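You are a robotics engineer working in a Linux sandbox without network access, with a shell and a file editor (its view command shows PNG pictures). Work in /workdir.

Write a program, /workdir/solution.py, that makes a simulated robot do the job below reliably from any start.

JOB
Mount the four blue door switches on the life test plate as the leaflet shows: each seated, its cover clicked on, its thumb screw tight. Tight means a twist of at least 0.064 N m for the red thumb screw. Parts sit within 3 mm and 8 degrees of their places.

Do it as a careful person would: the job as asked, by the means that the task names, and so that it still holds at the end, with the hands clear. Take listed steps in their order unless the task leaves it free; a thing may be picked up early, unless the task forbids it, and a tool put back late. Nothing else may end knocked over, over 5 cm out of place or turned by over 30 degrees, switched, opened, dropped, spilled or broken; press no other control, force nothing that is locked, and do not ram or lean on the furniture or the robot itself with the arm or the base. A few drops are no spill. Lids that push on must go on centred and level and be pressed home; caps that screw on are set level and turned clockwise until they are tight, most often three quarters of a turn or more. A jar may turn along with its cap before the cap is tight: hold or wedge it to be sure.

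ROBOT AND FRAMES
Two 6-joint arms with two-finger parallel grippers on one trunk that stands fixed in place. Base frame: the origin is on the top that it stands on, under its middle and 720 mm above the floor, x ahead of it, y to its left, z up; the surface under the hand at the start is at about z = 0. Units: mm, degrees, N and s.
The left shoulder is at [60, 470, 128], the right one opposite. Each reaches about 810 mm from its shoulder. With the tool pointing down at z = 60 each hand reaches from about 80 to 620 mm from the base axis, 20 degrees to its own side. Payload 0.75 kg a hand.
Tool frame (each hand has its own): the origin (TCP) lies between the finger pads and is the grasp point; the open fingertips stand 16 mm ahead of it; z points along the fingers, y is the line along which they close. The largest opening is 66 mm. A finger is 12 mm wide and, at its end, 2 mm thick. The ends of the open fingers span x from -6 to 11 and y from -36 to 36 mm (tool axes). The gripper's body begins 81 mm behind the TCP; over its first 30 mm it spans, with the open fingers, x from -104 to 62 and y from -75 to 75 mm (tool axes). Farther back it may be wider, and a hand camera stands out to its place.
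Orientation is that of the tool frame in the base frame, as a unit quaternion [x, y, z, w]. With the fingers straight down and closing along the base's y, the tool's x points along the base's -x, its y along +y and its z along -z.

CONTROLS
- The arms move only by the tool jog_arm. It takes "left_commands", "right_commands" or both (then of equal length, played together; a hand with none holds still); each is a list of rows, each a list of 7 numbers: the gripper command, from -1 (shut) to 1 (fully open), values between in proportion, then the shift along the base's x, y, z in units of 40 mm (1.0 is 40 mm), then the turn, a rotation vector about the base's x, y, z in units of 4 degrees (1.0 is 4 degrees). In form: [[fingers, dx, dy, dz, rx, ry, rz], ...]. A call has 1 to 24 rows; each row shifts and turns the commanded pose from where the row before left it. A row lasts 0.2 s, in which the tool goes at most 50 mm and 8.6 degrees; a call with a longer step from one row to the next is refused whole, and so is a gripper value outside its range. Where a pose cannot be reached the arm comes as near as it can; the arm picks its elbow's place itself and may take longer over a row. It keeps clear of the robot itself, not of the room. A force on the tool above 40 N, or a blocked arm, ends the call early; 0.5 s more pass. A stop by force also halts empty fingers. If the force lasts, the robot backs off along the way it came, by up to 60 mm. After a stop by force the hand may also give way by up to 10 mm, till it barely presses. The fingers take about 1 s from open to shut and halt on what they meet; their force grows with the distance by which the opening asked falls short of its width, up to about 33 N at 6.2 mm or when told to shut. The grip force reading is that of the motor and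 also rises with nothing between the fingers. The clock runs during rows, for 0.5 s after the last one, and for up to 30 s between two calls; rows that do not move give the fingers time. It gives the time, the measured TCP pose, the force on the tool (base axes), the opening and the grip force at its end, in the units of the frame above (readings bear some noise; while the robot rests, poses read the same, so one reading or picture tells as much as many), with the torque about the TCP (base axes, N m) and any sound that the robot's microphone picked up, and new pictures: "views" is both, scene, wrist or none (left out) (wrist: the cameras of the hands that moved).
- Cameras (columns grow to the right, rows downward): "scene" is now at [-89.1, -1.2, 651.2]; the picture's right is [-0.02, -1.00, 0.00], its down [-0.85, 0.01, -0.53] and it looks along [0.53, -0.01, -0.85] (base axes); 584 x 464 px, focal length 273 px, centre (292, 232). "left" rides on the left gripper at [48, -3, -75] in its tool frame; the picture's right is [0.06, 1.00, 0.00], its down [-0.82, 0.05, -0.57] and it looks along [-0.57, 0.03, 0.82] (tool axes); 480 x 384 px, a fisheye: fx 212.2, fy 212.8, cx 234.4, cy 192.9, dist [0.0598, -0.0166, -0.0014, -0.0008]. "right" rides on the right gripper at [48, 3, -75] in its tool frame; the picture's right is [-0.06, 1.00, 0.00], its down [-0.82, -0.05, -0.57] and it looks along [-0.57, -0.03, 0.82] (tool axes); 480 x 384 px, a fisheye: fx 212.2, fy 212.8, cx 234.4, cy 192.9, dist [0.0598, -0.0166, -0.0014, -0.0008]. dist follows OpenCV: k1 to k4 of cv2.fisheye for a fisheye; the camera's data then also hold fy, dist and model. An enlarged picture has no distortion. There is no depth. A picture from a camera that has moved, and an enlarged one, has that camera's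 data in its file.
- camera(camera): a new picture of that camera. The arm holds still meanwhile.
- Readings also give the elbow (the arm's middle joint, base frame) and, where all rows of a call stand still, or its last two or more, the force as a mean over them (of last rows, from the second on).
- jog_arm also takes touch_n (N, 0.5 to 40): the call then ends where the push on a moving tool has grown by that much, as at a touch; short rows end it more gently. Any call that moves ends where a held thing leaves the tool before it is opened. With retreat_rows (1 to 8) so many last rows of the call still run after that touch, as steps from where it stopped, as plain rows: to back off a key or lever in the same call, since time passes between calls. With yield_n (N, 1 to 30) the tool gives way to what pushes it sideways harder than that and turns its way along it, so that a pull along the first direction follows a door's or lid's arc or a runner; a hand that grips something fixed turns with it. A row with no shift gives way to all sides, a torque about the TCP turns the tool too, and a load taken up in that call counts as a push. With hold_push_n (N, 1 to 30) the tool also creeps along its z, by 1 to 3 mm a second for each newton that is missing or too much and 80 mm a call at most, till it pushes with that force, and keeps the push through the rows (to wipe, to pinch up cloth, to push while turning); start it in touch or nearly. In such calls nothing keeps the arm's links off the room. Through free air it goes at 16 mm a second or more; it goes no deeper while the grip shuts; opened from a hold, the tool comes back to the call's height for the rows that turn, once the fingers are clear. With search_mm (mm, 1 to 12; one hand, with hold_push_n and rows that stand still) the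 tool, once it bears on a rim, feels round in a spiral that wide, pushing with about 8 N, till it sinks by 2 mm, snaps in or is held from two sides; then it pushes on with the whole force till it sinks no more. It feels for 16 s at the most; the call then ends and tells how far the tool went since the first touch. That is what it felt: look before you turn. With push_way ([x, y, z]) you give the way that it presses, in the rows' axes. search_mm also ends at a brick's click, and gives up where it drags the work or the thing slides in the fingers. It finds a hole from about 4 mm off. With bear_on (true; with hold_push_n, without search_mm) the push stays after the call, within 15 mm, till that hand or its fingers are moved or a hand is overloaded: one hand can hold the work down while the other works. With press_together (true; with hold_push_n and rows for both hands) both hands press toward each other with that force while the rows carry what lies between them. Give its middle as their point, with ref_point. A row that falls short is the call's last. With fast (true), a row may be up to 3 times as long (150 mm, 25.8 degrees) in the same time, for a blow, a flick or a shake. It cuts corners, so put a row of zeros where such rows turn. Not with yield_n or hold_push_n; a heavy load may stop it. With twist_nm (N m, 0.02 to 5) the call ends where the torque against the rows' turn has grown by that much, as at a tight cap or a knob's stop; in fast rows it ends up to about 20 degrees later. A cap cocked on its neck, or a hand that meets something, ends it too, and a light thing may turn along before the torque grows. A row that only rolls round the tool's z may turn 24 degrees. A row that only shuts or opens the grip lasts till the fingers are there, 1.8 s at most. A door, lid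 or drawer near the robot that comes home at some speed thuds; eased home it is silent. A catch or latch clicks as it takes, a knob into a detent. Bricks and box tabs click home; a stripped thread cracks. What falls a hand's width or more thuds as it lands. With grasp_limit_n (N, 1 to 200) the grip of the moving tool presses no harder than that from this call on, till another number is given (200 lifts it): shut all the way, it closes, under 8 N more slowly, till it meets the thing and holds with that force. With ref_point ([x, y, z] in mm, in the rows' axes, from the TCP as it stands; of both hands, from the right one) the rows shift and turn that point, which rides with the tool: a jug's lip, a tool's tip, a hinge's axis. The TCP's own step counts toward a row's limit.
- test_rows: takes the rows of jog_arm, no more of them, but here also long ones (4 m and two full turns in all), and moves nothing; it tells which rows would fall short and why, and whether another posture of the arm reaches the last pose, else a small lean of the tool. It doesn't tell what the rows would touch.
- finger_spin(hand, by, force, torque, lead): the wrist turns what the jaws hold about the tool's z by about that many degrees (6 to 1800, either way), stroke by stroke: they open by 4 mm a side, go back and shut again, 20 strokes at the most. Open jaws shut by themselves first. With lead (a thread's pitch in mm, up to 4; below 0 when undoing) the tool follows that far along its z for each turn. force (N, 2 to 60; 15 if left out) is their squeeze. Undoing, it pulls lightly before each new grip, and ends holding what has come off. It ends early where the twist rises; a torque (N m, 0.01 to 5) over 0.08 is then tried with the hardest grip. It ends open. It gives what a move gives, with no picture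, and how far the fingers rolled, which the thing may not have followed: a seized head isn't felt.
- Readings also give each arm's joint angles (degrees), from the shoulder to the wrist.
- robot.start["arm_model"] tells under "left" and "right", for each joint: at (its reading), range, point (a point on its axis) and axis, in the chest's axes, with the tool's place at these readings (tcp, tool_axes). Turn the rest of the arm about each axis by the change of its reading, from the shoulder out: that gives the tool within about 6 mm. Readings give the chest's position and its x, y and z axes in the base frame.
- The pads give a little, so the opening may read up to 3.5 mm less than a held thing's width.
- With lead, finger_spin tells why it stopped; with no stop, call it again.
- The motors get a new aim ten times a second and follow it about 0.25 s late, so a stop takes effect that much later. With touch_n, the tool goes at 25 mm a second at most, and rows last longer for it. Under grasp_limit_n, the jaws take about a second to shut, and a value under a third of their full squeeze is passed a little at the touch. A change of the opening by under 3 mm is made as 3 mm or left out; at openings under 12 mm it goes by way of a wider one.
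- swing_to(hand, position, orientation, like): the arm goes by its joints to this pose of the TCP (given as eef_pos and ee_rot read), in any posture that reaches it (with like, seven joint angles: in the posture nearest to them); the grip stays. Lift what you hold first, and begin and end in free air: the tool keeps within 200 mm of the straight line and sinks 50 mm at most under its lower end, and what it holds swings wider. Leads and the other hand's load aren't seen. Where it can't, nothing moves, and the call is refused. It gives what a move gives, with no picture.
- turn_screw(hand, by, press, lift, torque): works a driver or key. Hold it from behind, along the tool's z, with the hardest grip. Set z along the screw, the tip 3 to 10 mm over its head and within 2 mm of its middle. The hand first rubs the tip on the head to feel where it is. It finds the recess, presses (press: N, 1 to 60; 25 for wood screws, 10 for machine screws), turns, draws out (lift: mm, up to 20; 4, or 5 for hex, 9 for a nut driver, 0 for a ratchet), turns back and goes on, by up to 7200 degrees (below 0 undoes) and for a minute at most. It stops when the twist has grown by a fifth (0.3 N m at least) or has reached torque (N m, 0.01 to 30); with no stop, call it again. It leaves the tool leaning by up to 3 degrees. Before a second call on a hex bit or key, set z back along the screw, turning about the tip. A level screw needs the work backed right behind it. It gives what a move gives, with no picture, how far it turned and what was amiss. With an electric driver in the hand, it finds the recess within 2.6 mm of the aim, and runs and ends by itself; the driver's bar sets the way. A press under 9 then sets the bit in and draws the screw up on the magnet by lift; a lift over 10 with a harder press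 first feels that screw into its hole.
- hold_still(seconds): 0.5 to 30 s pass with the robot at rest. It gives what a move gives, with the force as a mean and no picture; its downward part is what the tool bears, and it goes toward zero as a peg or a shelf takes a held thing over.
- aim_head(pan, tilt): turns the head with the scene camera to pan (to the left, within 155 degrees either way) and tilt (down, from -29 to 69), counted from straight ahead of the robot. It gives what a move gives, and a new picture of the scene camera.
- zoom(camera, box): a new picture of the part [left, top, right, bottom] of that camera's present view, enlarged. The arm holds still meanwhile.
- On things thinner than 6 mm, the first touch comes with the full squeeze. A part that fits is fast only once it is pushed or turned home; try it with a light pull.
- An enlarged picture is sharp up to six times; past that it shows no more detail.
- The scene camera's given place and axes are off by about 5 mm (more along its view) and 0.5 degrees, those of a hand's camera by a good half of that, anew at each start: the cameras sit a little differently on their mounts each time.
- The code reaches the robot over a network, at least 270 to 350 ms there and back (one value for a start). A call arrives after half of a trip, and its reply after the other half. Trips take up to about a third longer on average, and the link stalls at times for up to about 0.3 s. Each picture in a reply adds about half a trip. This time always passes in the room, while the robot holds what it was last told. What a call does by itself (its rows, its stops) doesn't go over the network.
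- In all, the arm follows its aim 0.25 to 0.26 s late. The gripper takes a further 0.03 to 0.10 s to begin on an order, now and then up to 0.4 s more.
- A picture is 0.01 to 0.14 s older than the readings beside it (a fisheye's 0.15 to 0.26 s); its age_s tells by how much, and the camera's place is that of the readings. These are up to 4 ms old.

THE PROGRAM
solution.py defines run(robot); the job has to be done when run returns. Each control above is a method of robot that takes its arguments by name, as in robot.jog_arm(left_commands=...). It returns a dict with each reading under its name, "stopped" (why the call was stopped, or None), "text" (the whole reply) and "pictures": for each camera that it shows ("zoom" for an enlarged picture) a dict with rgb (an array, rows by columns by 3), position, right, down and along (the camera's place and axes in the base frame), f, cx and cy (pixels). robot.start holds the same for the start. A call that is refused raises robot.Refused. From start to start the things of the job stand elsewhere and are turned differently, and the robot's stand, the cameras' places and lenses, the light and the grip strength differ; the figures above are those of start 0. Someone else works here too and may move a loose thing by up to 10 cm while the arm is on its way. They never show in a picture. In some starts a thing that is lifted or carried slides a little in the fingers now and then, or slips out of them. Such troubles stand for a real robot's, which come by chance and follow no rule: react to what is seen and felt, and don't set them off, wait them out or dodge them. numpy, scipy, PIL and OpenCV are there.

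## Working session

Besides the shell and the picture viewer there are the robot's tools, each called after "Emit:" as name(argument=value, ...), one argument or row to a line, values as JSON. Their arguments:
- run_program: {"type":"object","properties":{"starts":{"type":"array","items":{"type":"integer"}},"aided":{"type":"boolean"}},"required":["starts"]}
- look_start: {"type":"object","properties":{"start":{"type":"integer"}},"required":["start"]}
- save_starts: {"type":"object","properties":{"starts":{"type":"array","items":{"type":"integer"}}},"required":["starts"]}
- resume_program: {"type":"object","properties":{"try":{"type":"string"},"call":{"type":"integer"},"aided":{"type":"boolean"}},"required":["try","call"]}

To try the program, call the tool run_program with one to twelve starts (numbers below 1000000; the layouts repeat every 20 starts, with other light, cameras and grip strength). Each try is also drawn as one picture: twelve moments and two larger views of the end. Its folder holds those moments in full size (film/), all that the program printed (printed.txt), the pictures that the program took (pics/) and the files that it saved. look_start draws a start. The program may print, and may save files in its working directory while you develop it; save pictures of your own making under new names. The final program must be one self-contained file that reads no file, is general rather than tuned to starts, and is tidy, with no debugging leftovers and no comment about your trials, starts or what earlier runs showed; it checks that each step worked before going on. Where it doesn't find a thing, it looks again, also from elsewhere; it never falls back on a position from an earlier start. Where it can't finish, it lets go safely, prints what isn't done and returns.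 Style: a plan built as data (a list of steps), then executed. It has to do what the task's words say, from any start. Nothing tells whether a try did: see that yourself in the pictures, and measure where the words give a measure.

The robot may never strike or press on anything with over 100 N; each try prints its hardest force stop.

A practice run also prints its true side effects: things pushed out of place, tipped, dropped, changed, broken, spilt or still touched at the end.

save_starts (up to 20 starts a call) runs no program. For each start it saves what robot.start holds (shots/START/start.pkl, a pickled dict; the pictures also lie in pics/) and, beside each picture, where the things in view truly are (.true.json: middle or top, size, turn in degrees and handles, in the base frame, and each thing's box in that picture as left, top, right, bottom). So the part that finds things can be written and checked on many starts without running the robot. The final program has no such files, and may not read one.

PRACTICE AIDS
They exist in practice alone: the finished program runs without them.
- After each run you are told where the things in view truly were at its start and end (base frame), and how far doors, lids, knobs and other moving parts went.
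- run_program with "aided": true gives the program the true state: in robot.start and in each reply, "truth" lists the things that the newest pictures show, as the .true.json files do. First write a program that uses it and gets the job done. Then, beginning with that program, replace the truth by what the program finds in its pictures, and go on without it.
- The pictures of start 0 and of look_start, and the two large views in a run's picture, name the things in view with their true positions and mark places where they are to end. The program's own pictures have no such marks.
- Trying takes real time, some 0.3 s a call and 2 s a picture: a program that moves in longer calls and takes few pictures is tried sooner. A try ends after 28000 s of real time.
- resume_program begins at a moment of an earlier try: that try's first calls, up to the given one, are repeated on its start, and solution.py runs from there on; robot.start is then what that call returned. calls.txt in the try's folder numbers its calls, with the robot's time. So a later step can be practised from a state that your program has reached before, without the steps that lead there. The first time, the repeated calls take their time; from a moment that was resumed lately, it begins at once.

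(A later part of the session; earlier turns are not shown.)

Emit:
run_program(
  starts=[50,51,52,53,54,55,56,57,58,59,60,61],
)

```text
start 50: the program ran to its end; ended at 1761 s after 904 calls; force stops 0; side effects: none; picture: runs/038_start50/film.png
truly, at the start (base frame, mm): blue door switch middle [147.0, 73.0, 8.0], turned 146.0 degrees; blue door switch middle [237.0, 279.0, 14.0], turned -85.0 degrees; blue door switch middle [182.0, 262.0, 8.0], turned -15.0 degrees; blue door switch middle [370.0, 364.0, 8.0], turned -118.0 degrees; grey switch cover middle [313.0, -143.0, 8.0], turned -163.0 degrees; red thumb screw middle [218.0, -14.0, 10.0], turned -33.0 degrees; grey switch cover middle [173.0, -106.0, 8.0], turned 95.0 degrees; red thumb screw middle [227.0, 174.0, 10.0], turned -89.0 degrees; grey switch cover middle [505.0, -168.0, 8.0], turned 154.0 degrees; red thumb screw middle [384.0, -109.0, 10.0], turned 65.0 degrees; grey switch cover middle [314.0, -59.0, 8.0], turned 75.0 degrees; red thumb screw middle [449.0, 232.0, 10.0], turned 163.0 degrees; boot tip middle [310.0, -73.0, 18.0], slid to 0.0 (shut 0.0, open 4.0); boot tip middle [326.0, -139.0, 18.0], slid to 0.0 (shut 0.0, open 4.0); white plunger middle [373.0, -243.0, 19.0], turned -90.0 degrees; steel switch plate middle [314.0, -255.0, 21.0], turned -180.0 degrees
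truly, at the end (base frame, mm): blue door switch middle [314.0, 178.0, 28.0], turned 1.0 degrees; blue door switch middle [314.0, 126.0, 28.0], turned -1.0 degrees; blue door switch middle [314.0, 22.0, 28.0], turned 0.0 degrees; blue door switch middle [314.0, 75.0, 28.0], turned 2.0 degrees; grey switch cover middle [314.0, 22.0, 45.0], turned 0.0 degrees; red thumb screw middle [327.0, 126.0, 53.0], turned -120.0 degrees; grey switch cover middle [314.0, 126.0, 45.0], turned -1.0 degrees; red thumb screw middle [327.0, 74.0, 53.0], turned 58.0 degrees; grey switch cover middle [314.0, 178.0, 45.0], turned 0.0 degrees; red thumb screw middle [327.0, 22.0, 53.0], turned -92.0 degrees; grey switch cover middle [314.0, 75.0, 45.0], turned 1.0 degrees; red thumb screw middle [327.0, 178.0, 53.0], turned 30.0 degrees; brown switch housing middle [290.0, -518.0, 18.0], turned -78.0 degrees; black rubber boot middle [388.0, -520.0, 11.0], turned -90.0 degrees; switch carrier middle [343.0, 300.0, 8.0], turned -90.0 degrees; steel switch plate middle [314.0, -255.0, 21.0], turned -180.0 degrees
truly, parts that move: boot tip slides from 0 (shut) to 4 (open) mm: 0 at the start, 0 to 0.3 on the way, 0 at the end; switch plunger slides from 0 (shut) to 8 (open) mm: 0 at the start, 0 to 7.4 on the way, 0 at the end
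seat the switch at FL: dropped on purpose
click on the cover at FL: dropped on purpose
put in the screw at FR: dropped on purpose
all done at 1760.6 calls 904

start 51: the program ran to its end; ended at 1259 s after 551 calls; force stops 0; side effects: none; picture: runs/038_start51/film.png
truly, at the start (base frame, mm): blue door switch middle [261.0, 326.0, 8.0], turned -71.0 degrees; blue door switch middle [261.0, 162.0, 14.0], turned -46.0 degrees; blue door switch middle [208.0, 326.0, 8.0], turned -103.0 degrees; blue door switch middle [195.0, 170.0, 8.0], turned 21.0 degrees; grey switch cover middle [191.0, -21.0, 8.0], turned -34.0 degrees; red thumb screw middle [396.0, 185.0, 10.0], turned 64.0 degrees; grey switch cover middle [51.0, -77.0, 8.0], turned -33.0 degrees; red thumb screw middle [322.0, 394.0, 10.0], turned 115.0 degrees; grey switch cover middle [291.0, -211.0, 8.0], turned -157.0 degrees; red thumb screw middle [119.0, 111.0, 10.0], turned 53.0 degrees; grey switch cover middle [401.0, -144.0, 8.0], turned 6.0 degrees; red thumb screw middle [248.0, 25.0, 10.0], turned -114.0 degrees; black rubber boot middle [388.0, -570.0, 11.0], turned -90.0 degrees; leaflet middle [587.0, -470.0, 133.0], turned -90.0 degrees; brown switch housing middle [290.0, -568.0, 18.0], turned -78.0 degrees; coil spring middle [373.0, -319.0, 23.0], turned -90.0 degrees
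truly, at the end (base frame, mm): blue door switch middle [314.0, 76.0, 28.0], turned 0.0 degrees; blue door switch middle [314.0, -28.0, 28.0], turned 0.0 degrees; blue door switch middle [314.0, 128.0, 28.0], turned 0.0 degrees; blue door switch middle [314.0, 24.0, 28.0], turned 1.0 degrees; grey switch cover middle [314.0, 76.0, 45.0], turned 0.0 degrees; red thumb screw middle [396.0, 185.0, 10.0], turned 64.0 degrees; grey switch cover middle [314.0, 128.0, 46.0], turned 0.0 degrees; red thumb screw middle [322.0, 394.0, 10.0], turned 115.0 degrees; grey switch cover middle [314.0, -28.0, 45.0], turned 0.0 degrees; red thumb screw middle [119.0, 111.0, 10.0], turned 53.0 degrees; grey switch cover middle [314.0, 24.0, 45.0], turned 1.0 degrees; red thumb screw middle [248.0, 25.0, 10.0], turned -114.0 degrees; brown switch housing middle [290.0, -568.0, 18.0], turned -78.0 degrees; steel switch plate middle [314.0, -305.0, 21.0], turned -180.0 degrees; black rubber boot middle [388.0, -570.0, 11.0], turned -90.0 degrees; coil spring middle [373.0, -319.0, 23.0], turned -90.0 degrees
truly, parts that move: switch plunger slides from 0 (shut) to 8 (open) mm: 0 at the start, 0 to 6.2 on the way, 0 at the end; boot tip slides from 0 (shut) to 4 (open) mm: 0 at the start, 0 to 0 on the way, 0 at the end
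seat the switch at RL: dropped on purpose
click on the cover at RL: the cover is not where it was
click on the cover at FL: the fingers do not get round the cover
click on the cover at FL: dropped on purpose
click on the cover at FL: no cover could be taken as it lay
click on the cover at FL: the fingers shut to 0.0 mm on the cover
click on the cover at FL: no cover could be taken as it lay
click on the cover at FL: the fingers shut to 0.0 mm on the cover
click on the cover at FL: no cover could be taken as it lay
not done: click on the cover at FL at 1259.2 calls 551

start 52: the program ran to its end; ended at 2425 s after 1115 calls; force stops 0; side effects: none; picture: runs/038_start52/film.png
truly, at the start (base frame, mm): blue door switch middle [385.0, 271.0, 8.0], turned -172.0 degrees; blue door switch middle [157.0, 344.0, 14.0], turned -43.0 degrees; blue door switch middle [461.0, 332.0, 8.0], turned -23.0 degrees; blue door switch middle [383.0, 193.0, 8.0], turned 169.0 degrees; grey switch cover middle [167.0, 27.0, 8.0], turned 135.0 degrees; red thumb screw middle [461.0, 123.0, 10.0], turned 136.0 degrees; grey switch cover middle [205.0, -110.0, 8.0], turned 51.0 degrees; red thumb screw middle [434.0, -95.0, 10.0], turned 17.0 degrees; grey switch cover middle [150.0, 138.0, 8.0], turned -165.0 degrees; red thumb screw middle [285.0, 176.0, 10.0], turned -21.0 degrees; grey switch cover middle [327.0, -114.0, 8.0], turned -77.0 degrees; red thumb screw middle [247.0, 60.0, 10.0], turned -115.0 degrees; boot tip middle [324.0, -100.0, 18.0], slid to 0.0 (shut 0.0, open 4.0); boot tip middle [177.0, 17.0, 18.0], slid to 0.0 (shut 0.0, open 4.0); boot tip middle [197.0, -121.0, 18.0], slid to 0.0 (shut 0.0, open 4.0); screw holder middle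 [418.0, 50.0, 8.0], turned -90.0 degrees
truly, at the end (base frame, mm): blue door switch middle [314.0, 24.0, 28.0], turned 0.0 degrees; blue door switch middle [314.0, 128.0, 28.0], turned 1.0 degrees; blue door switch middle [314.0, 77.0, 28.0], turned 1.0 degrees; blue door switch middle [314.0, -28.0, 28.0], turned 0.0 degrees; grey switch cover middle [314.0, 77.0, 45.0], turned 1.0 degrees; red thumb screw middle [327.0, 128.0, 53.0], turned 81.0 degrees; grey switch cover middle [314.0, -28.0, 45.0], turned 0.0 degrees; red thumb screw middle [328.0, -28.0, 53.0], turned -86.0 degrees; grey switch cover middle [314.0, 128.0, 45.0], turned 0.0 degrees; red thumb screw middle [327.0, 76.0, 53.0], turned 47.0 degrees; grey switch cover middle [314.0, 24.0, 45.0], turned 0.0 degrees; red thumb screw middle [327.0, 24.0, 53.0], turned -173.0 degrees; brown switch housing middle [290.0, -568.0, 18.0], turned -78.0 degrees; steel switch plate middle [314.0, -305.0, 21.0], turned -180.0 degrees; black rubber boot middle [388.0, -570.0, 11.0], turned -90.0 degrees; red tape gun middle [161.0, 662.0, 29.0], turned 6.0 degrees
truly, parts that move: boot tip slides from 0 (shut) to 4 (open) mm: 0 at the start, 0 to 2.3 on the way, 0 at the end; switch plunger slides from 0 (shut) to 8 (open) mm: 0 at the start, 0 to 7.5 on the way, 0 at the end
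seat the switch at FL: dropped on purpose
click on the cover at FR: dropped on purpose
click on the cover at FL: the cover is not where it was
click on the cover at FL: the cover is not where it was
click on the cover at FL: the cover is not where it was
click on the cover at FL: no cover could be taken as it lay
click on the cover at FL: the cover does not go into its place
put in the screw at FL: dropped on purpose
put in the screw at FL: the screw is not where it was
all done at 2424.3 calls 1115

start 53: the program ran to its end; ended at 1943 s after 989 calls; force stops 0; side effects: none; picture: runs/038_start53/film.png
truly, at the start (base frame, mm): blue door switch middle [294.0, 414.0, 8.0], turned 137.0 degrees; blue door switch middle [134.0, 46.0, 14.0], turned -39.0 degrees; blue door switch middle [216.0, 198.0, 8.0], turned 36.0 degrees; blue door switch middle [330.0, 336.0, 8.0], turned -174.0 degrees; grey switch cover middle [94.0, -180.0, 8.0], turned 0.0 degrees; red thumb screw middle [424.0, 90.0, 10.0], turned 128.0 degrees; grey switch cover middle [529.0, -203.0, 8.0], turned -72.0 degrees; red thumb screw middle [443.0, 343.0, 10.0], turned -172.0 degrees; grey switch cover middle [222.0, -165.0, 8.0], turned 95.0 degrees; red thumb screw middle [137.0, 120.0, 10.0], turned -6.0 degrees; grey switch cover middle [425.0, -89.0, 8.0], turned -78.0 degrees; red thumb screw middle [103.0, 162.0, 10.0], turned -5.0 degrees; leaflet middle [537.0, -470.0, 133.0], turned -90.0 degrees; black rubber boot middle [338.0, -570.0, 11.0], turned -90.0 degrees; coil spring middle [323.0, -319.0, 23.0], turned -90.0 degrees; brown switch housing middle [240.0, -568.0, 18.0], turned -78.0 degrees
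truly, at the end (base frame, mm): blue door switch middle [264.0, 76.0, 28.0], turned 0.0 degrees; blue door switch middle [264.0, 128.0, 28.0], turned 0.0 degrees; blue door switch middle [264.0, -28.0, 28.0], turned 0.0 degrees; blue door switch middle [264.0, 24.0, 28.0], turned -1.0 degrees; grey switch cover middle [264.0, 24.0, 45.0], turned 0.0 degrees; red thumb screw middle [278.0, 24.0, 53.0], turned 64.0 degrees; grey switch cover middle [264.0, 76.0, 45.0], turned -1.0 degrees; red thumb screw middle [278.0, -28.0, 53.0], turned 45.0 degrees; grey switch cover middle [264.0, 128.0, 45.0], turned 0.0 degrees; red thumb screw middle [277.0, 76.0, 53.0], turned -5.0 degrees; grey switch cover middle [264.0, -28.0, 45.0], turned 0.0 degrees; red thumb screw middle [278.0, 128.0, 53.0], turned -11.0 degrees; brown switch housing middle [240.0, -568.0, 18.0], turned -78.0 degrees; black rubber boot middle [338.0, -570.0, 11.0], turned -90.0 degrees; steel switch plate middle [264.0, -305.0, 21.0], turned -180.0 degrees; coil spring middle [323.0, -319.0, 23.0], turned -90.0 degrees
truly, parts that move: switch plunger slides from 0 (shut) to 8 (open) mm: 0 at the start, 0 to 7.8 on the way, 0 at the end; boot tip slides from 0 (shut) to 4 (open) mm: 0 at the start, 0 to 0.4 on the way, 0 at the end
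seat the switch at FL: dropped on purpose
seat the switch at FL: the part slipped out of the left hand
seat the switch at FL: no switch could be taken as it lay
click on the cover at RR: dropped on purpose
put in the screw at FL: dropped on purpose
all done at 1942.8 calls 989

start 54: the program ran to its end; ended at 1784 s after 883 calls; force stops 0; side effects: none; picture: runs/038_start54/film.png
truly, at the start (base frame, mm): blue door switch middle [167.0, 166.0, 8.0], turned -40.0 degrees; blue door switch middle [170.0, 243.0, 14.0], turned 146.0 degrees; blue door switch middle [340.0, 177.0, 8.0], turned -161.0 degrees; blue door switch middle [83.0, 278.0, 8.0], turned -159.0 degrees; grey switch cover middle [368.0, -112.0, 8.0], turned 110.0 degrees; red thumb screw middle [307.0, -235.0, 10.0], turned 6.0 degrees; grey switch cover middle [168.0, 105.0, 8.0], turned -164.0 degrees; red thumb screw middle [299.0, -103.0, 10.0], turned 153.0 degrees; grey switch cover middle [458.0, 185.0, 8.0], turned 42.0 degrees; red thumb screw middle [466.0, -109.0, 10.0], turned -35.0 degrees; grey switch cover middle [228.0, -183.0, 8.0], turned -90.0 degrees; red thumb screw middle [139.0, -11.0, 10.0], turned 143.0 degrees; boot tip middle [181.0, 108.0, 18.0], slid to 0.0 (shut 0.0, open 4.0); screw holder middle [418.0, 50.0, 8.0], turned -90.0 degrees; boot tip middle [228.0, -169.0, 18.0], slid to 0.0 (shut 0.0, open 4.0); switch plunger middle [165.0, 168.0, 32.0], slid to 0.0 (shut 0.0, open 8.0)
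truly, at the end (base frame, mm): blue door switch middle [314.0, 128.0, 28.0], turned 0.0 degrees; blue door switch middle [314.0, -28.0, 28.0], turned 0.0 degrees; blue door switch middle [314.0, 23.0, 28.0], turned -2.0 degrees; blue door switch middle [314.0, 75.0, 28.0], turned -1.0 degrees; grey switch cover middle [314.0, -28.0, 45.0], turned 1.0 degrees; red thumb screw middle [328.0, 128.0, 53.0], turned -131.0 degrees; grey switch cover middle [314.0, 23.0, 45.0], turned -2.0 degrees; red thumb screw middle [327.0, -28.0, 53.0], turned -135.0 degrees; grey switch cover middle [314.0, 75.0, 45.0], turned -1.0 degrees; red thumb screw middle [327.0, 76.0, 53.0], turned -74.0 degrees; grey switch cover middle [314.0, 128.0, 45.0], turned 0.0 degrees; red thumb screw middle [327.0, 24.0, 53.0], turned -83.0 degrees; brown switch housing middle [290.0, -568.0, 18.0], turned -78.0 degrees; black rubber boot middle [388.0, -570.0, 11.0], turned -90.0 degrees; steel switch plate middle [314.0, -305.0, 21.0], turned -180.0 degrees; coil spring middle [373.0, -319.0, 23.0], turned -90.0 degrees
truly, parts that move: boot tip slides from 0 (shut) to 4 (open) mm: 0 at the start, 0 to 0.1 on the way, 0 at the end; switch plunger slides from 0 (shut) to 8 (open) mm: 0 at the start, 0 to 7.6 on the way, 0 at the end
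seat the switch at RL: dropped on purpose
seat the switch at FL: the switch is not where it was
click on the cover at RR: dropped on purpose
click on the cover at FL: the cover is not where it was
put in the screw at FL: dropped on purpose
all done at 1783.9 calls 883

start 55: the program ran to its end; ended at 2180 s after 1073 calls; force stops 0; side effects: none; picture: runs/038_start55/film.png
truly, at the start (base frame, mm): blue door switch middle [245.0, 20.0, 8.0], turned -56.0 degrees; blue door switch middle [198.0, 300.0, 14.0], turned 55.0 degrees; blue door switch middle [342.0, 400.0, 8.0], turned 133.0 degrees; blue door switch middle [429.0, -68.0, 8.0], turned -14.0 degrees; grey switch cover middle [149.0, 96.0, 8.0], turned -81.0 degrees; red thumb screw middle [392.0, 334.0, 10.0], turned 18.0 degrees; grey switch cover middle [331.0, -135.0, 8.0], turned 71.0 degrees; red thumb screw middle [436.0, -204.0, 10.0], turned -78.0 degrees; grey switch cover middle [106.0, -53.0, 8.0], turned -45.0 degrees; red thumb screw middle [428.0, -128.0, 10.0], turned 84.0 degrees; grey switch cover middle [195.0, -264.0, 8.0], turned 149.0 degrees; red thumb screw middle [213.0, -32.0, 10.0], turned -174.0 degrees; boot tip middle [326.0, -148.0, 18.0], slid to 0.0 (shut 0.0, open 4.0); screw holder middle [418.0, 50.0, 8.0], turned -90.0 degrees; white plunger middle [373.0, -293.0, 19.0], turned -90.0 degrees; steel switch plate middle [314.0, -305.0, 21.0], turned -180.0 degrees
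truly, at the end (base frame, mm): blue door switch middle [314.0, 128.0, 28.0], turned -1.0 degrees; blue door switch middle [314.0, -29.0, 28.0], turned -2.0 degrees; blue door switch middle [314.0, 24.0, 28.0], turned 0.0 degrees; blue door switch middle [314.0, 76.0, 28.0], turned -1.0 degrees; grey switch cover middle [314.0, 76.0, 45.0], turned -1.0 degrees; red thumb screw middle [327.0, 76.0, 53.0], turned 46.0 degrees; grey switch cover middle [314.0, 24.0, 45.0], turned 0.0 degrees; red thumb screw middle [328.0, -28.0, 53.0], turned 138.0 degrees; grey switch cover middle [314.0, 128.0, 45.0], turned -1.0 degrees; red thumb screw middle [327.0, 24.0, 53.0], turned -73.0 degrees; grey switch cover middle [314.0, -29.0, 45.0], turned -2.0 degrees; red thumb screw middle [327.0, 128.0, 53.0], turned 66.0 degrees; brown switch housing middle [290.0, -568.0, 18.0], turned -78.0 degrees; black rubber boot middle [388.0, -570.0, 11.0], turned -90.0 degrees; steel switch plate middle [314.0, -305.0, 21.0], turned -180.0 degrees; red tape gun middle [161.0, 662.0, 29.0], turned 6.0 degrees
truly, parts that move: boot tip slides from 0 (shut) to 4 (open) mm: 0 at the start, 0 to 0 on the way, 0 at the end; switch plunger slides from 0 (shut) to 8 (open) mm: 0 at the start, 0 to 8 on the way, 0 at the end
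seat the switch at FL: dropped on purpose
seat the switch at FL: no switch could be taken as it lay
seat the switch at FL: the part slipped out of the left hand
click on the cover at FL: dropped on purpose
put in the screw at RR: the screw is not where it was
put in the screw at FR: dropped on purpose
all done at 2179.7 calls 1073

start 56: the program ran to its end; ended at 1847 s after 922 calls; force stops 0; side effects: none; picture: runs/038_start56/film.png
truly, at the start (base frame, mm): blue door switch middle [393.0, 226.0, 8.0], turned -14.0 degrees; blue door switch middle [181.0, 239.0, 14.0], turned 83.0 degrees; blue door switch middle [387.0, 374.0, 8.0], turned 119.0 degrees; blue door switch middle [233.0, 402.0, 8.0], turned 39.0 degrees; grey switch cover middle [130.0, 159.0, 8.0], turned -174.0 degrees; red thumb screw middle [87.0, 315.0, 10.0], turned -113.0 degrees; grey switch cover middle [135.0, 68.0, 8.0], turned -21.0 degrees; red thumb screw middle [280.0, 235.0, 10.0], turned 113.0 degrees; grey switch cover middle [106.0, -4.0, 8.0], turned 150.0 degrees; red thumb screw middle [321.0, 139.0, 10.0], turned 69.0 degrees; grey switch cover middle [184.0, -21.0, 8.0], turned 162.0 degrees; red thumb screw middle [240.0, -89.0, 10.0], turned 37.0 degrees; leaflet middle [537.0, -420.0, 133.0], turned -90.0 degrees; black rubber boot middle [338.0, -520.0, 11.0], turned -90.0 degrees; brown switch housing middle [240.0, -518.0, 18.0], turned -78.0 degrees; coil spring middle [323.0, -269.0, 23.0], turned -90.0 degrees
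truly, at the end (base frame, mm): blue door switch middle [264.0, 126.0, 28.0], turned -1.0 degrees; blue door switch middle [264.0, 22.0, 28.0], turned 0.0 degrees; blue door switch middle [264.0, 73.0, 28.0], turned -1.0 degrees; blue door switch middle [264.0, 178.0, 28.0], turned 0.0 degrees; grey switch cover middle [264.0, 73.0, 45.0], turned -2.0 degrees; red thumb screw middle [278.0, 126.0, 53.0], turned 6.0 degrees; grey switch cover middle [264.0, 126.0, 45.0], turned -1.0 degrees; red thumb screw middle [277.0, 22.0, 53.0], turned -114.0 degrees; grey switch cover middle [264.0, 178.0, 45.0], turned 0.0 degrees; red thumb screw middle [278.0, 178.0, 53.0], turned -45.0 degrees; grey switch cover middle [264.0, 22.0, 45.0], turned 0.0 degrees; red thumb screw middle [277.0, 74.0, 53.0], turned 154.0 degrees; brown switch housing middle [240.0, -518.0, 18.0], turned -78.0 degrees; black rubber boot middle [338.0, -520.0, 11.0], turned -90.0 degrees; switch carrier middle [293.0, 300.0, 8.0], turned -90.0 degrees; coil spring middle [323.0, -269.0, 23.0], turned -90.0 degrees
truly, parts that move: switch plunger slides from 0 (shut) to 8 (open) mm: 0 at the start, 0 to 5.1 on the way, 0 at the end; boot tip slides from 0 (shut) to 4 (open) mm: 0 at the start, 0 to 0 on the way, 0 at the end
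seat the switch at RL: dropped on purpose
seat the switch at FR: the part slipped out of the left hand
click on the cover at FR: dropped on purpose
put in the screw at RL: dropped on purpose
all done at 1847.3 calls 922

start 57: the program ran to its end; ended at 1957 s after 940 calls; force stops 0; side effects: none; picture: runs/038_start57/film.png
truly, at the start (base frame, mm): blue door switch middle [177.0, 326.0, 8.0], turned 36.0 degrees; blue door switch middle [199.0, 84.0, 14.0], turned 76.0 degrees; blue door switch middle [254.0, 44.0, 8.0], turned 101.0 degrees; blue door switch middle [168.0, 172.0, 11.0], turned 109.0 degrees; grey switch cover middle [295.0, -99.0, 8.0], turned 165.0 degrees; red thumb screw middle [394.0, 248.0, 10.0], turned -135.0 degrees; grey switch cover middle [427.0, -111.0, 8.0], turned -47.0 degrees; red thumb screw middle [478.0, 294.0, 10.0], turned -89.0 degrees; grey switch cover middle [457.0, -261.0, 8.0], turned -85.0 degrees; red thumb screw middle [382.0, 101.0, 10.0], turned -15.0 degrees; grey switch cover middle [252.0, -193.0, 8.0], turned -2.0 degrees; red thumb screw middle [445.0, 170.0, 10.0], turned 77.0 degrees; switch plunger middle [255.0, 42.0, 32.0], slid to 0.0 (shut 0.0, open 8.0); switch plunger middle [195.0, 70.0, 34.0], slid to 0.0 (shut 0.0, open 8.0); boot tip middle [308.0, -103.0, 18.0], slid to 0.0 (shut 0.0, open 4.0); screw holder middle [418.0, 50.0, 8.0], turned -90.0 degrees
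truly, at the end (base frame, mm): blue door switch middle [314.0, -28.0, 28.0], turned -1.0 degrees; blue door switch middle [314.0, 129.0, 28.0], turned 1.0 degrees; blue door switch middle [314.0, 24.0, 28.0], turned 2.0 degrees; blue door switch middle [314.0, 76.0, 28.0], turned 0.0 degrees; grey switch cover middle [314.0, 76.0, 45.0], turned 0.0 degrees; red thumb screw middle [327.0, 24.0, 53.0], turned -59.0 degrees; grey switch cover middle [313.0, 128.0, 45.0], turned 0.0 degrees; red thumb screw middle [327.0, 76.0, 53.0], turned 20.0 degrees; grey switch cover middle [314.0, -28.0, 45.0], turned 0.0 degrees; red thumb screw middle [327.0, 128.0, 53.0], turned 47.0 degrees; grey switch cover middle [314.0, 24.0, 45.0], turned 1.0 degrees; red thumb screw middle [328.0, -28.0, 53.0], turned 51.0 degrees; brown switch housing middle [290.0, -568.0, 18.0], turned -78.0 degrees; black rubber boot middle [388.0, -570.0, 11.0], turned -90.0 degrees; steel switch plate middle [314.0, -305.0, 21.0], turned -180.0 degrees; red tape gun middle [161.0, 662.0, 29.0], turned 6.0 degrees
truly, parts that move: switch plunger slides from 0 (shut) to 8 (open) mm: 0 at the start, 0 to 3.5 on the way, 0 at the end; boot tip slides from 0 (shut) to 4 (open) mm: 0 at the start, 0 to 0 on the way, 0 at the end
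seat the switch at RR: dropped on purpose
seat the switch at FL: the switch does not show in the fingers
click on the cover at FR: dropped on purpose
put in the screw at RL: dropped on purpose
all done at 1956.5 calls 940

start 58: the program ran to its end; ended at 990 s after 518 calls; force stops 0; side effects: none; picture: runs/038_start58/film.png
truly, at the start (base frame, mm): blue door switch middle [419.0, 329.0, 13.0], turned -78.0 degrees; blue door switch middle [269.0, 422.0, 8.0], turned 131.0 degrees; blue door switch middle [113.0, 239.0, 8.0], turned 142.0 degrees; blue door switch middle [403.0, 251.0, 8.0], turned 115.0 degrees; grey switch cover middle [145.0, -116.0, 8.0], turned -128.0 degrees; red thumb screw middle [219.0, 123.0, 10.0], turned -143.0 degrees; grey switch cover middle [187.0, 4.0, 8.0], turned -68.0 degrees; red thumb screw middle [508.0, -121.0, 10.0], turned -23.0 degrees; grey switch cover middle [192.0, 196.0, 8.0], turned 70.0 degrees; red thumb screw middle [294.0, -140.0, 10.0], turned 84.0 degrees; grey switch cover middle [366.0, -177.0, 8.0], turned -148.0 degrees; red thumb screw middle [339.0, -93.0, 10.0], turned 100.0 degrees; switch plunger middle [404.0, 248.0, 32.0], slid to 0.0 (shut 0.0, open 8.0); switch carrier middle [343.0, 300.0, 8.0], turned -90.0 degrees; switch plunger middle [417.0, 341.0, 34.0], slid to 0.0 (shut 0.0, open 8.0); boot tip middle [378.0, -170.0, 18.0], slid to 0.0 (shut 0.0, open 4.0)
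truly, at the end (base frame, mm): blue door switch middle [314.0, 74.0, 28.0], turned -1.0 degrees; blue door switch middle [313.0, 178.0, 28.0], turned 0.0 degrees; blue door switch middle [314.0, 126.0, 28.0], turned -1.0 degrees; blue door switch middle [314.0, 22.0, 28.0], turned -1.0 degrees; grey switch cover middle [314.0, 126.0, 45.0], turned -1.0 degrees; red thumb screw middle [218.0, 125.0, 10.0], turned 127.0 degrees; grey switch cover middle [318.0, 101.0, 20.0], turned -4.0 degrees; red thumb screw middle [508.0, -121.0, 10.0], turned -23.0 degrees; grey switch cover middle [314.0, 74.0, 45.0], turned 0.0 degrees; red thumb screw middle [294.0, -140.0, 10.0], turned 84.0 degrees; grey switch cover middle [314.0, 22.0, 45.0], turned -1.0 degrees; red thumb screw middle [339.0, -93.0, 10.0], turned 100.0 degrees; white plunger middle [373.0, -243.0, 19.0], turned -90.0 degrees; steel switch plate middle [314.0, -255.0, 21.0], turned -180.0 degrees; small kit board middle [338.0, -255.0, 11.0], turned -90.0 degrees; coil spring middle [373.0, -269.0, 23.0], turned -90.0 degrees
truly, parts that move: switch plunger slides from 0 (shut) to 8 (open) mm: 0 at the start, 0 to 7.6 on the way, 0 at the end; boot tip slides from 0 (shut) to 4 (open) mm: 0 at the start, 0 to 0.1 on the way, 0 at the end
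seat the switch at FR: dropped on purpose
click on the cover at RL: dropped on purpose
click on the cover at FL: no cover could be taken as it lay
click on the cover at FL: the cover is not where it was
click on the cover at FL: the cover is not where it was
free the hands: the right arm was held up (out of reach)
free the hands: the right arm was held up (out of reach)
free the hands: the right arm was held up (out of reach)
free the hands: the right arm was held up (out of reach)
not done: click on the cover at FL at 989.5 calls 518

start 59: the program ran to its end; ended at 1750 s after 895 calls; force stops 0; side effects: none; picture: runs/038_start59/film.png
truly, at the start (base frame, mm): blue door switch middle [280.0, 371.0, 8.0], turned 112.0 degrees; blue door switch middle [470.0, 190.0, 14.0], turned -90.0 degrees; blue door switch middle [394.0, 309.0, 8.0], turned -99.0 degrees; blue door switch middle [374.0, 125.0, 8.0], turned -72.0 degrees; grey switch cover middle [338.0, -95.0, 8.0], turned 110.0 degrees; red thumb screw middle [381.0, 54.0, 10.0], turned -104.0 degrees; grey switch cover middle [428.0, -138.0, 8.0], turned 20.0 degrees; red thumb screw middle [377.0, -23.0, 10.0], turned -164.0 degrees; grey switch cover middle [228.0, -30.0, 8.0], turned -68.0 degrees; red thumb screw middle [184.0, 43.0, 10.0], turned -35.0 degrees; grey switch cover middle [282.0, -139.0, 8.0], turned 60.0 degrees; red thumb screw middle [125.0, 37.0, 10.0], turned -100.0 degrees; boot tip middle [223.0, -18.0, 18.0], slid to 0.0 (shut 0.0, open 4.0); switch carrier middle [343.0, 250.0, 8.0], turned -90.0 degrees; switch plunger middle [374.0, 128.0, 32.0], slid to 0.0 (shut 0.0, open 8.0); boot tip middle [343.0, -108.0, 18.0], slid to 0.0 (shut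 0.0, open 4.0)
truly, at the end (base frame, mm): blue door switch middle [314.0, 128.0, 28.0], turned 0.0 degrees; blue door switch middle [314.0, -29.0, 28.0], turned -2.0 degrees; blue door switch middle [314.0, 76.0, 28.0], turned 0.0 degrees; blue door switch middle [314.0, 23.0, 28.0], turned -1.0 degrees; grey switch cover middle [314.0, 128.0, 45.0], turned 0.0 degrees; red thumb screw middle [327.0, 128.0, 53.0], turned 56.0 degrees; grey switch cover middle [314.0, 23.0, 45.0], turned -2.0 degrees; red thumb screw middle [327.0, 24.0, 53.0], turned -90.0 degrees; grey switch cover middle [314.0, 76.0, 45.0], turned 0.0 degrees; red thumb screw middle [327.0, 76.0, 53.0], turned 30.0 degrees; grey switch cover middle [314.0, -29.0, 45.0], turned -2.0 degrees; red thumb screw middle [328.0, -28.0, 53.0], turned 45.0 degrees; brown switch housing middle [290.0, -568.0, 18.0], turned -78.0 degrees; steel switch plate middle [314.0, -305.0, 21.0], turned -180.0 degrees; black rubber boot middle [388.0, -570.0, 11.0], turned -90.0 degrees; coil spring middle [373.0, -319.0, 23.0], turned -90.0 degrees
truly, parts that move: boot tip slides from 0 (shut) to 4 (open) mm: 0 at the start, 0 to 0 on the way, 0 at the end; switch plunger slides from 0 (shut) to 8 (open) mm: 0 at the start, 0 to 7.1 on the way, 0 at the end
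seat the switch at RR: the fingers shut to 0.0 mm on the switch
seat the switch at FL: dropped on purpose
click on the cover at FR: dropped on purpose
put in the screw at FL: dropped on purpose
all done at 1749.7 calls 895

start 60: the program ran to its end; ended at 1710 s after 872 calls; force stops 0; side effects: none; picture: runs/038_start60/film.png
truly, at the start (base frame, mm): blue door switch middle [144.0, 188.0, 8.0], turned -172.0 degrees; blue door switch middle [338.0, 335.0, 14.0], turned 157.0 degrees; blue door switch middle [440.0, 180.0, 8.0], turned -134.0 degrees; blue door switch middle [180.0, 288.0, 8.0], turned 122.0 degrees; grey switch cover middle [350.0, -103.0, 8.0], turned -22.0 degrees; red thumb screw middle [464.0, -62.0, 10.0], turned 23.0 degrees; grey switch cover middle [199.0, -109.0, 8.0], turned 41.0 degrees; red thumb screw middle [313.0, -226.0, 10.0], turned -30.0 degrees; grey switch cover middle [422.0, -143.0, 8.0], turned -11.0 degrees; red thumb screw middle [141.0, 76.0, 10.0], turned -107.0 degrees; grey switch cover middle [276.0, -162.0, 8.0], turned -32.0 degrees; red thumb screw middle [209.0, 10.0, 10.0], turned 51.0 degrees; boot tip middle [337.0, -98.0, 18.0], slid to 0.0 (shut 0.0, open 4.0); switch plunger middle [351.0, 329.0, 34.0], slid to 0.0 (shut 0.0, open 8.0); screw holder middle [418.0, 50.0, 8.0], turned -90.0 degrees; boot tip middle [189.0, -118.0, 18.0], slid to 0.0 (shut 0.0, open 4.0)
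truly, at the end (base frame, mm): blue door switch middle [314.0, 76.0, 28.0], turned 0.0 degrees; blue door switch middle [314.0, -28.0, 28.0], turned 0.0 degrees; blue door switch middle [314.0, 128.0, 28.0], turned 0.0 degrees; blue door switch middle [314.0, 24.0, 28.0], turned -2.0 degrees; grey switch cover middle [314.0, 128.0, 45.0], turned 0.0 degrees; red thumb screw middle [327.0, 24.0, 53.0], turned -101.0 degrees; grey switch cover middle [314.0, 76.0, 45.0], turned 0.0 degrees; red thumb screw middle [328.0, -28.0, 53.0], turned -71.0 degrees; grey switch cover middle [314.0, 24.0, 45.0], turned -2.0 degrees; red thumb screw middle [327.0, 76.0, 53.0], turned 37.0 degrees; grey switch cover middle [314.0, -28.0, 45.0], turned 0.0 degrees; red thumb screw middle [327.0, 128.0, 53.0], turned -89.0 degrees; brown switch housing middle [290.0, -568.0, 18.0], turned -78.0 degrees; steel switch plate middle [314.0, -305.0, 21.0], turned -180.0 degrees; black rubber boot middle [388.0, -570.0, 11.0], turned -90.0 degrees; coil spring middle [373.0, -319.0, 23.0], turned -90.0 degrees
truly, parts that move: boot tip slides from 0 (shut) to 4 (open) mm: 0 at the start, 0 to 0 on the way, 0 at the end; switch plunger slides from 0 (shut) to 8 (open) mm: 0 at the start, 0 to 6.8 on the way, 0 at the end
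seat the switch at RR: dropped on purpose
seat the switch at FR: the part slipped out of the left hand
click on the cover at RL: dropped on purpose
put in the screw at FL: dropped on purpose
all done at 1709.6 calls 872

start 61: the program ran to its end; ended at 2331 s after 1123 calls; force stops 0; side effects: none; picture: runs/038_start61/film.png
truly, at the start (base frame, mm): blue door switch middle [357.0, -12.0, 20.0], turned -142.0 degrees; blue door switch middle [444.0, 254.0, 14.0], turned -103.0 degrees; blue door switch middle [382.0, 310.0, 8.0], turned 101.0 degrees; blue door switch middle [205.0, 62.0, 8.0], turned -87.0 degrees; grey switch cover middle [367.0, 60.0, 8.0], turned -89.0 degrees; red thumb screw middle [292.0, -173.0, 10.0], turned 103.0 degrees; grey switch cover middle [214.0, -88.0, 8.0], turned -60.0 degrees; red thumb screw middle [249.0, 99.0, 10.0], turned -106.0 degrees; grey switch cover middle [369.0, 136.0, 8.0], turned -101.0 degrees; red thumb screw middle [324.0, -113.0, 10.0], turned -128.0 degrees; grey switch cover middle [345.0, -228.0, 8.0], turned 99.0 degrees; red thumb screw middle [423.0, -179.0, 10.0], turned 84.0 degrees; boot tip middle [367.0, 74.0, 18.0], slid to 0.0 (shut 0.0, open 4.0); boot tip middle [372.0, 149.0, 18.0], slid to 0.0 (shut 0.0, open 4.0); switch plunger middle [373.0, -3.0, 35.0], slid to 0.0 (shut 0.0, open 8.0); screw holder middle [418.0, 50.0, 8.0], turned -90.0 degrees
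truly, at the end (base frame, mm): blue door switch middle [314.0, 76.0, 28.0], turned 0.0 degrees; blue door switch middle [314.0, 24.0, 28.0], turned 0.0 degrees; blue door switch middle [314.0, -28.0, 28.0], turned 0.0 degrees; grey switch cover middle [314.0, 24.0, 45.0], turned 0.0 degrees; red thumb screw middle [327.0, -28.0, 53.0], turned -113.0 degrees; grey switch cover middle [314.0, 128.0, 45.0], turned -1.0 degrees; red thumb screw middle [328.0, 128.0, 53.0], turned 79.0 degrees; grey switch cover middle [314.0, 76.0, 45.0], turned 0.0 degrees; red thumb screw middle [328.0, 24.0, 53.0], turned -117.0 degrees; grey switch cover middle [314.0, -28.0, 45.0], turned 0.0 degrees; red thumb screw middle [328.0, 76.0, 53.0], turned 9.0 degrees; brown switch housing middle [290.0, -568.0, 18.0], turned -78.0 degrees; black rubber boot middle [388.0, -570.0, 11.0], turned -90.0 degrees; steel switch plate middle [314.0, -305.0, 21.0], turned -180.0 degrees; red tape gun middle [162.0, 662.0, 29.0], turned 6.0 degrees; coil spring middle [373.0, -319.0, 23.0], turned -90.0 degrees
truly, parts that move: boot tip slides from 0 (shut) to 4 (open) mm: 0 at the start, 0 to 0 on the way, 0 at the end; switch plunger slides from 0 (shut) to 8 (open) mm: 0 at the start, 0 to 7.2 on the way, 0 at the end
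seat the switch at RL: dropped on purpose
seat the switch at RL: no switch could be taken as it lay
seat the switch at RL: no switch could be taken as it lay
seat the switch at FL: no switch could be taken as it lay
click on the cover at RL: dropped on purpose
click on the cover at FL: the fingers shut to 0.0 mm on the cover
click on the cover at FL: the fingers shut to 0.0 mm on the cover
click on the cover at FL: no cover could be taken as it lay
put in the screw at RR: dropped on purpose
put in the screw at FR: the screw is not where it was
all done at 2330.6 calls 1123
```

```bash
cd /workdir/runs; awk '/FORCED DROP \(.cover/{f=1} f' 038_start51/dev.txt | grep -vE "^ *[0-9]+ +[0-9.]+ +(glide|anchor|travel)" | cut -c1-220 | head -70
```

```text
 360  698.6 FORCED DROP ('cover', 'FL') (0, 0, 28)
 361  700.1       opening 37.8 -> 37.7 moved [-0.1 -0.1 -0.6] F [-1.0  1.1 -0.4] grip 0.1
 362  701.9 TROUBLE click on the cover at FL : dropped on purpose
 362  701.9 recover
 367  711.7 ===== 11 click on the cover at FL cpu 125
 374  711.7 survey 3.4s missing [0, 1, 0] sc(114,108,9|89) sc(391,182,9|90) sc(316,390,9|89) sc(243,22,9|90) fixtures 9
 374  711.7   suspects cover [(-39, 105, 14)]
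 377  724.7   seek co(250,138,19|111) q0.38 (0.14 0.14 0.36 0.19 0.17 0.20 0.16 0.19 0.45 0.17 0.23 0.37 0.15 0.80 0.14 0.17 0.16 0.23 0.26 0.28 0.33 0.20 0.20 0.24 0.56 0.34 0.27 0.17 0.31 0.15 0.21 0.39 0.17 0.80 0.26 
 380  736.5   look around cover [(297, 267), (295, 246), (259, 242), (340, 259), (417, 88), (297, 122), (257, 48), (259, 20), (258, 123), (258, 92), (300, 89), (338, 127)]
 381  736.5   seek co(275,222,36|60) q0.43 (0.10 0.06 0.29 0.28 0.33 0.22 0.33 0.35 0.52 0.81 0.21 0.34 0.28 0.20 0.58 0.34 0.21 0.37 0.15 0.40 0.27 0.17 0.68 0.46 0.27 0.28 0.31 0.49 0.47 0.50 0.23 0.41 0.31 0.19 0.55 0
 382  736.5   seek co(273,207,26|119) q0.50 (0.07 0.08 0.23 0.14 0.21 0.17 0.31 0.33 0.49 0.65 0.29 0.64 0.50 0.62 0.59 0.59 0.35 0.35 0.25 0.18 0.20 0.24 0.26 0.31 0.37 0.65 0.19 0.35 0.35 0.36 0.60 0.64 0.31 0.32 0.60 
 383  736.5   seek co(273,249,30|129) q0.73 (0.02 0.03 0.22 0.11 0.24 0.11 0.29 0.25 0.35 0.83 0.59 0.80 0.29 0.21 0.40 0.48 0.62 0.65 0.32 0.45 0.44 0.41 0.44 0.54 0.55 0.43 0.32 0.40 0.37 0.79 0.59 0.77 0.34 0.52 0.42 
 383  736.5   choose 1 l co(273,249) p1 o59 t27 q[ 33  14 113  20  73 -42]->S(235,350) t40 c44.9 1.5s
 386  763.6   inspect co(270,264,36|113) q0.69 (0.21 0.10 0.05 0.04 0.09 0.12 0.11 0.34 0.33 0.38 0.34 0.67 0.70 0.42 0.28 0.73 0.40 0.75 0.31 0.21 0.28 0.35 0.14 0.73 0.59 0.37 0.67 0.27 0.30 0.13 0.33 0.70 0.70 0.42 0.
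 386  763.6   choose 1 l co(270,264) p0 o39 t23 q[ 33  10 116  16  72  27]->S(160,250) t27 c7.0 0.6s
 389  775.7   inspect co(269,262,37|92) q0.72 (0.38 0.37 0.30 0.30 0.09 0.62 0.09 0.10 0.45 0.32 0.24 0.74 0.69 0.33 0.28 0.74 0.42 0.47 0.19 0.31 0.21 0.32 0.47 0.76 0.38 0.38 0.64 0.38 0.28 0.43 0.23 0.52 0.32 0.69 0.2
 389  775.7   choose 1 l co(269,262) p0 o42 t49 q[ 61  27 103 -24  94 -60]->S(285,325) t50 c28.2 0.2s
 392  789.6   inspect co(266,236,38|106) q0.64 (0.25 0.24 0.06 0.06 0.33 0.12 0.25 0.11 0.25 0.26 0.74 0.44 0.45 0.46 0.20 0.74 0.58 0.21 0.55 0.64 0.25 0.19 0.13 0.66 0.43 0.16 0.28 0.67 0.20 0.41 0.46 0.45 0.45 0.45 0.
 392  789.6   choose 1 l co(266,236) p0 o32 t28 q[ 30   6 123  31  62  15]->S(160,225) t23 c8.5 0.8s
 396  808.0   inspect co(263,255,39|95) q0.71 (0.38 0.33 0.05 0.04 0.15 0.11 0.16 0.09 0.36 0.23 0.72 0.74 0.29 0.32 0.74 0.55 0.72 0.71 0.17 0.25 0.67 0.75 0.74 0.68 0.72 0.32 0.10 0.72 0.55 0.38 0.72 0.73 0.34 0.68 0.7
 396  808.0   choose 1 l co(263,255) p0 o32 t51 q[ 39  32  94  11 103  46]->S(285,325) t50 c13.5 0.3s
 396  808.0 TROUBLE click on the cover at FL : no cover could be taken as it lay
 396  808.0 recover
 401  824.7 ===== 11 click on the cover at FL cpu 193
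 408  824.7 survey 6.1s missing [0, 1, 0] sc(114,108,9|89) sc(391,182,9|90) sc(316,390,9|89) sc(243,22,9|90) fixtures 9
 408  824.7   suspects cover [(-39, 105, 12)]
 411  842.2   seek co(267,136,24|68) q0.31 (0.13 0.16 0.36 0.19 0.16 0.16 0.18 0.24 0.21 0.15 0.12 0.17 0.19 0.24 0.27 0.33 0.16 0.20 0.55 0.15 0.23 0.23 0.21 0.14 0.58 0.25 0.20 0.20 0.21 0.16 0.13 0.22 0.24 0.30 0.39 0
 414  863.6   look around cover [(388, 233), (386, 264), (345, 264), (299, 145), (308, 391), (256, 142)]
 415  863.6   seek co(392,249,33|136) q0.74 (0.06 0.08 0.28 0.33 0.38 0.36 0.30 0.29 0.47 0.76 0.34 0.45 0.27 0.49 0.41 0.31 0.47 0.24 0.25 0.30 0.25 0.39 0.68 0.44 0.39 0.31 0.46 0.23 0.47 0.48 0.34 0.40 0.22 0.36 0.44 
 415  863.6   choose 1 l co(392,249) p1 o59 t34 q[ 45  34  81 -21  92 -96]->S(410,350) t40 c43.8 1.8s
 418  886.0   inspect co(419,240,36|84) q0.66 (0.12 0.11 0.11 0.08 0.16 0.17 0.17 0.12 0.27 0.21 0.37 0.31 0.74 0.31 0.35 0.15 0.28 0.43 0.19 0.19 0.15 0.21 0.23 0.23 0.41 0.23 0.33 0.29 0.29 0.30 0.38 0.31 0.49 0.31 0.3
 418  886.0   choose 1 l co(419,240) p1 o59 t33 q[ 20  12 118  47  36  -9]->S(410,350) t40 c23.9 0.7s
 422  912.3   inspect co(397,243,31|119) q0.65 (0.13 0.24 0.08 0.10 0.29 0.22 0.27 0.20 0.33 0.19 0.31 0.71 0.64 0.30 0.52 0.51 0.51 0.36 0.43 0.40 0.23 0.21 0.65 0.24 0.15 0.35 0.22 0.69 0.08 0.51 0.23 0.72 0.37 0.29 0.
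 422  912.3   choose 1 l co(397,243) p1 o59 t42 q[15 29 95 39 79 84]->S(410,350) t50 c22.4 0.4s
 425  928.9   inspect co(397,239,32|109) q0.65 (0.65 0.61 0.10 0.07 0.28) moved [-0.2 -4.3  1.1] [10.9  2.2 -1.1] 0.7s low 15.0
 425  928.9   choose 1 l co(397,239) p1 o59 t44 q[15 30 94 39 80 90]->S(410,350) t40 c21.4 0.9s
 433  943.1       opening 0 -> 0.0 moved [ 1.0 -0.4 -0.7] F [ 1.0 -0.9  0.6] grip 22.7
 433  943.1 TROUBLE click on the cover at FL : the fingers shut to 0.0 mm on the cover
 433  943.1 recover
 435  945.5       opening 12.0 -> 11.9 moved [ 0.0 -0.1  0.1] F [ 0.7 -0.4 -0.2] grip 0.0
 439  954.7 ===== 11 click on the cover at FL cpu 266
 446  954.7 survey 5.4s missing [0, 1, 0] sc(114,108,9|89) sc(391,182,9|89) sc(316,390,9|89) sc(243,22,9|90) fixtures 9
 446  954.7   suspects cover [(-39, 105, 14)]
 449  971.0   seek co(262,133,34|68) q0.39 (0.14 0.16 0.36 0.19 0.16 0.19 0.23 0.25 0.72 0.17 0.16 0.13 0.19 0.24 0.33 0.17 0.17 0.29 0.18 0.20 0.33 0.55 0.16 0.22 0.17 0.30 0.15 0.22 0.73 0.16 0.17 0.13 0.37 0.21 0.34 0
 452  994.8   look around cover [(381, 240), (318, 231), (305, 267), (358, 252), (418, 232), (419, 264), (422, 117), (353, 145)]
 453  994.8   seek co(365,233,34|95) q0.44 (0.07 0.08 0.12 0.14 0.09 0.31 0.30 0.13 0.68 0.76 0.23 0.86 0.48 0.48 0.74 0.50 0.23 0.64 0.78 0.43 0.46 0.38 0.46 0.27 0.58 0.18 0.21 0.22 0.68 0.36 0.23 0.40 0.36 0.47 0.75 0
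 454  994.8   seek co(337,233,33|95) q0.61 (0.00 0.00 0.22 0.08 0.29 0.33 0.00 0.00 0.88 0.92 0.16 0.69 0.32 0.11 0.26 0.36 0.10 0.18 0.42 0.08 0.51 0.10 0.63 0.10 0.13 0.28 0.28 0.18 0.87 0.92 0.22 0.51 0.31 0.34 0.35 0
 454  994.8   choose 1 None 0.0s
 457 1021.5   inspect co(337,232,35|91) q0.68 (0.68 0.67 0.04 0.03 0.33) moved [ 0.1 -1.0  1.7] [ 3.8 -3.4  0.2] 0.8s low 15.6
 457 1021.5   choose 1 None 0.0s
 457 1021.5 PUSH at [ 42.0 185.0  35.3] ('left', array([ 42.0, 229.0,  20.0]), array([ 42.0, 157.0,  20.0]), 'tilt 0', array([ 35.0,   4.0, 117.0,  -0.0,  58.0, 126.0])) 0.8s
 475 1055.7 TROUBLE click on the cover at FL : no cover could be taken as it lay
 475 1055.7 recover
 481 1068.3 ===== 11 click on the cover at FL cpu 319
 488 1068.3 survey 5.1s missing [0, 1, 0] sc(114,108,9|89) sc(391,182,9|90) sc(316,390,9|89) sc(243,22,9|89) fixtures 9
 488 1068.3   suspects cover [(-39, 105, 14)]
 491 1083.8   seek co(249,138,19|111) q0.38 (0.13 0.18 0.36 0.19 0.18 0.20 0.22 0.15 0.39 0.18 0.22 0.15 0.34 0.45 0.16 0.19 0.80 0.41 0.24 0.30 0.56 0.14 0.23 0.21 0.58 0.29 0.56 0.23 0.21 0.16 0.19 0.16 0.37 0.46 0.14 
 494 1102.4   look around cover [(355, 234), (310, 231), (269, 252), (288, 104), (333, 108), (308, 118)]
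 495 1102.4   seek co(365,257,31|111) q0.56 (0.04 0.02 0.19 0.23 0.15 0.24 0.16 0.16 0.17 0.58 0.58 0.18 0.59 0.60 0.37 0.23 0.18 0.20 0.15 0.39 0.64 0.66 0.17 0.11 0.27 0.73 0.30 0.59 0.17 0.58 0.58 0.18 0.59 0.31 0.37 
 495 1102.4   choose 1 l co(365,257) p1 o59 t39 q[ 56  15 117 -48  60  -8]->S(410,350) t50 c42.6 0.4s
 498 1118.9   inspect co(365,260,33|99) q0.67 (0.68 0.68 0.04 0.05 0.32) moved [-0.5  3.5  2.2] [-11.8   2.5   1.0] 0.5s low 14.8
 498 1118.9   choose 1 l co(365,260) p1 o59 t30 q[ 51   9 123 -42  49 -10]->S(410,350) t50 c19.7 0.6s
 503 1128.8       opening 0 -> 0.0 moved [ 0.7  1.0 -0.9] F [ 0.1 -0.4  1.0] grip 22.6
 503 1128.8 TROUBLE click on the cover at FL : the fingers shut to 0.0 mm on the cover
 503 1128.8 recover
 505 1131.2       opening 12.0 -> 11.9 moved [ 0.1 -0.4 -0.0] F [ 0.5 -1.0  0.5] grip 0.1
 509 1140.0 ===== 11 click on the cover at FL cpu 352
 516 1140.0 survey 5.6s missing [0, 1, 0] sc(114,108,9|89) sc(391,182,9|90) sc(316,390,9|89) sc(243,22,9|89) fixtures 9
 516 1140.0   suspects cover [(-39, 105, 12)]
 519 1156.5   seek co(264,136,32|68) q0.42 (0.13 0.15 0.36 0.20 0.15 0.18 0.17 0.23 0.22 0.16 0.15 0.92 0.16 0.21 0.13 0.20 0.16 0.19 0.32 0.23 0.24 0.17 0.22 0.12 0.21 0.58 0.52 0.16 0.70 0.17 0.14 0.92 0.14 0.21 0.22 0
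```

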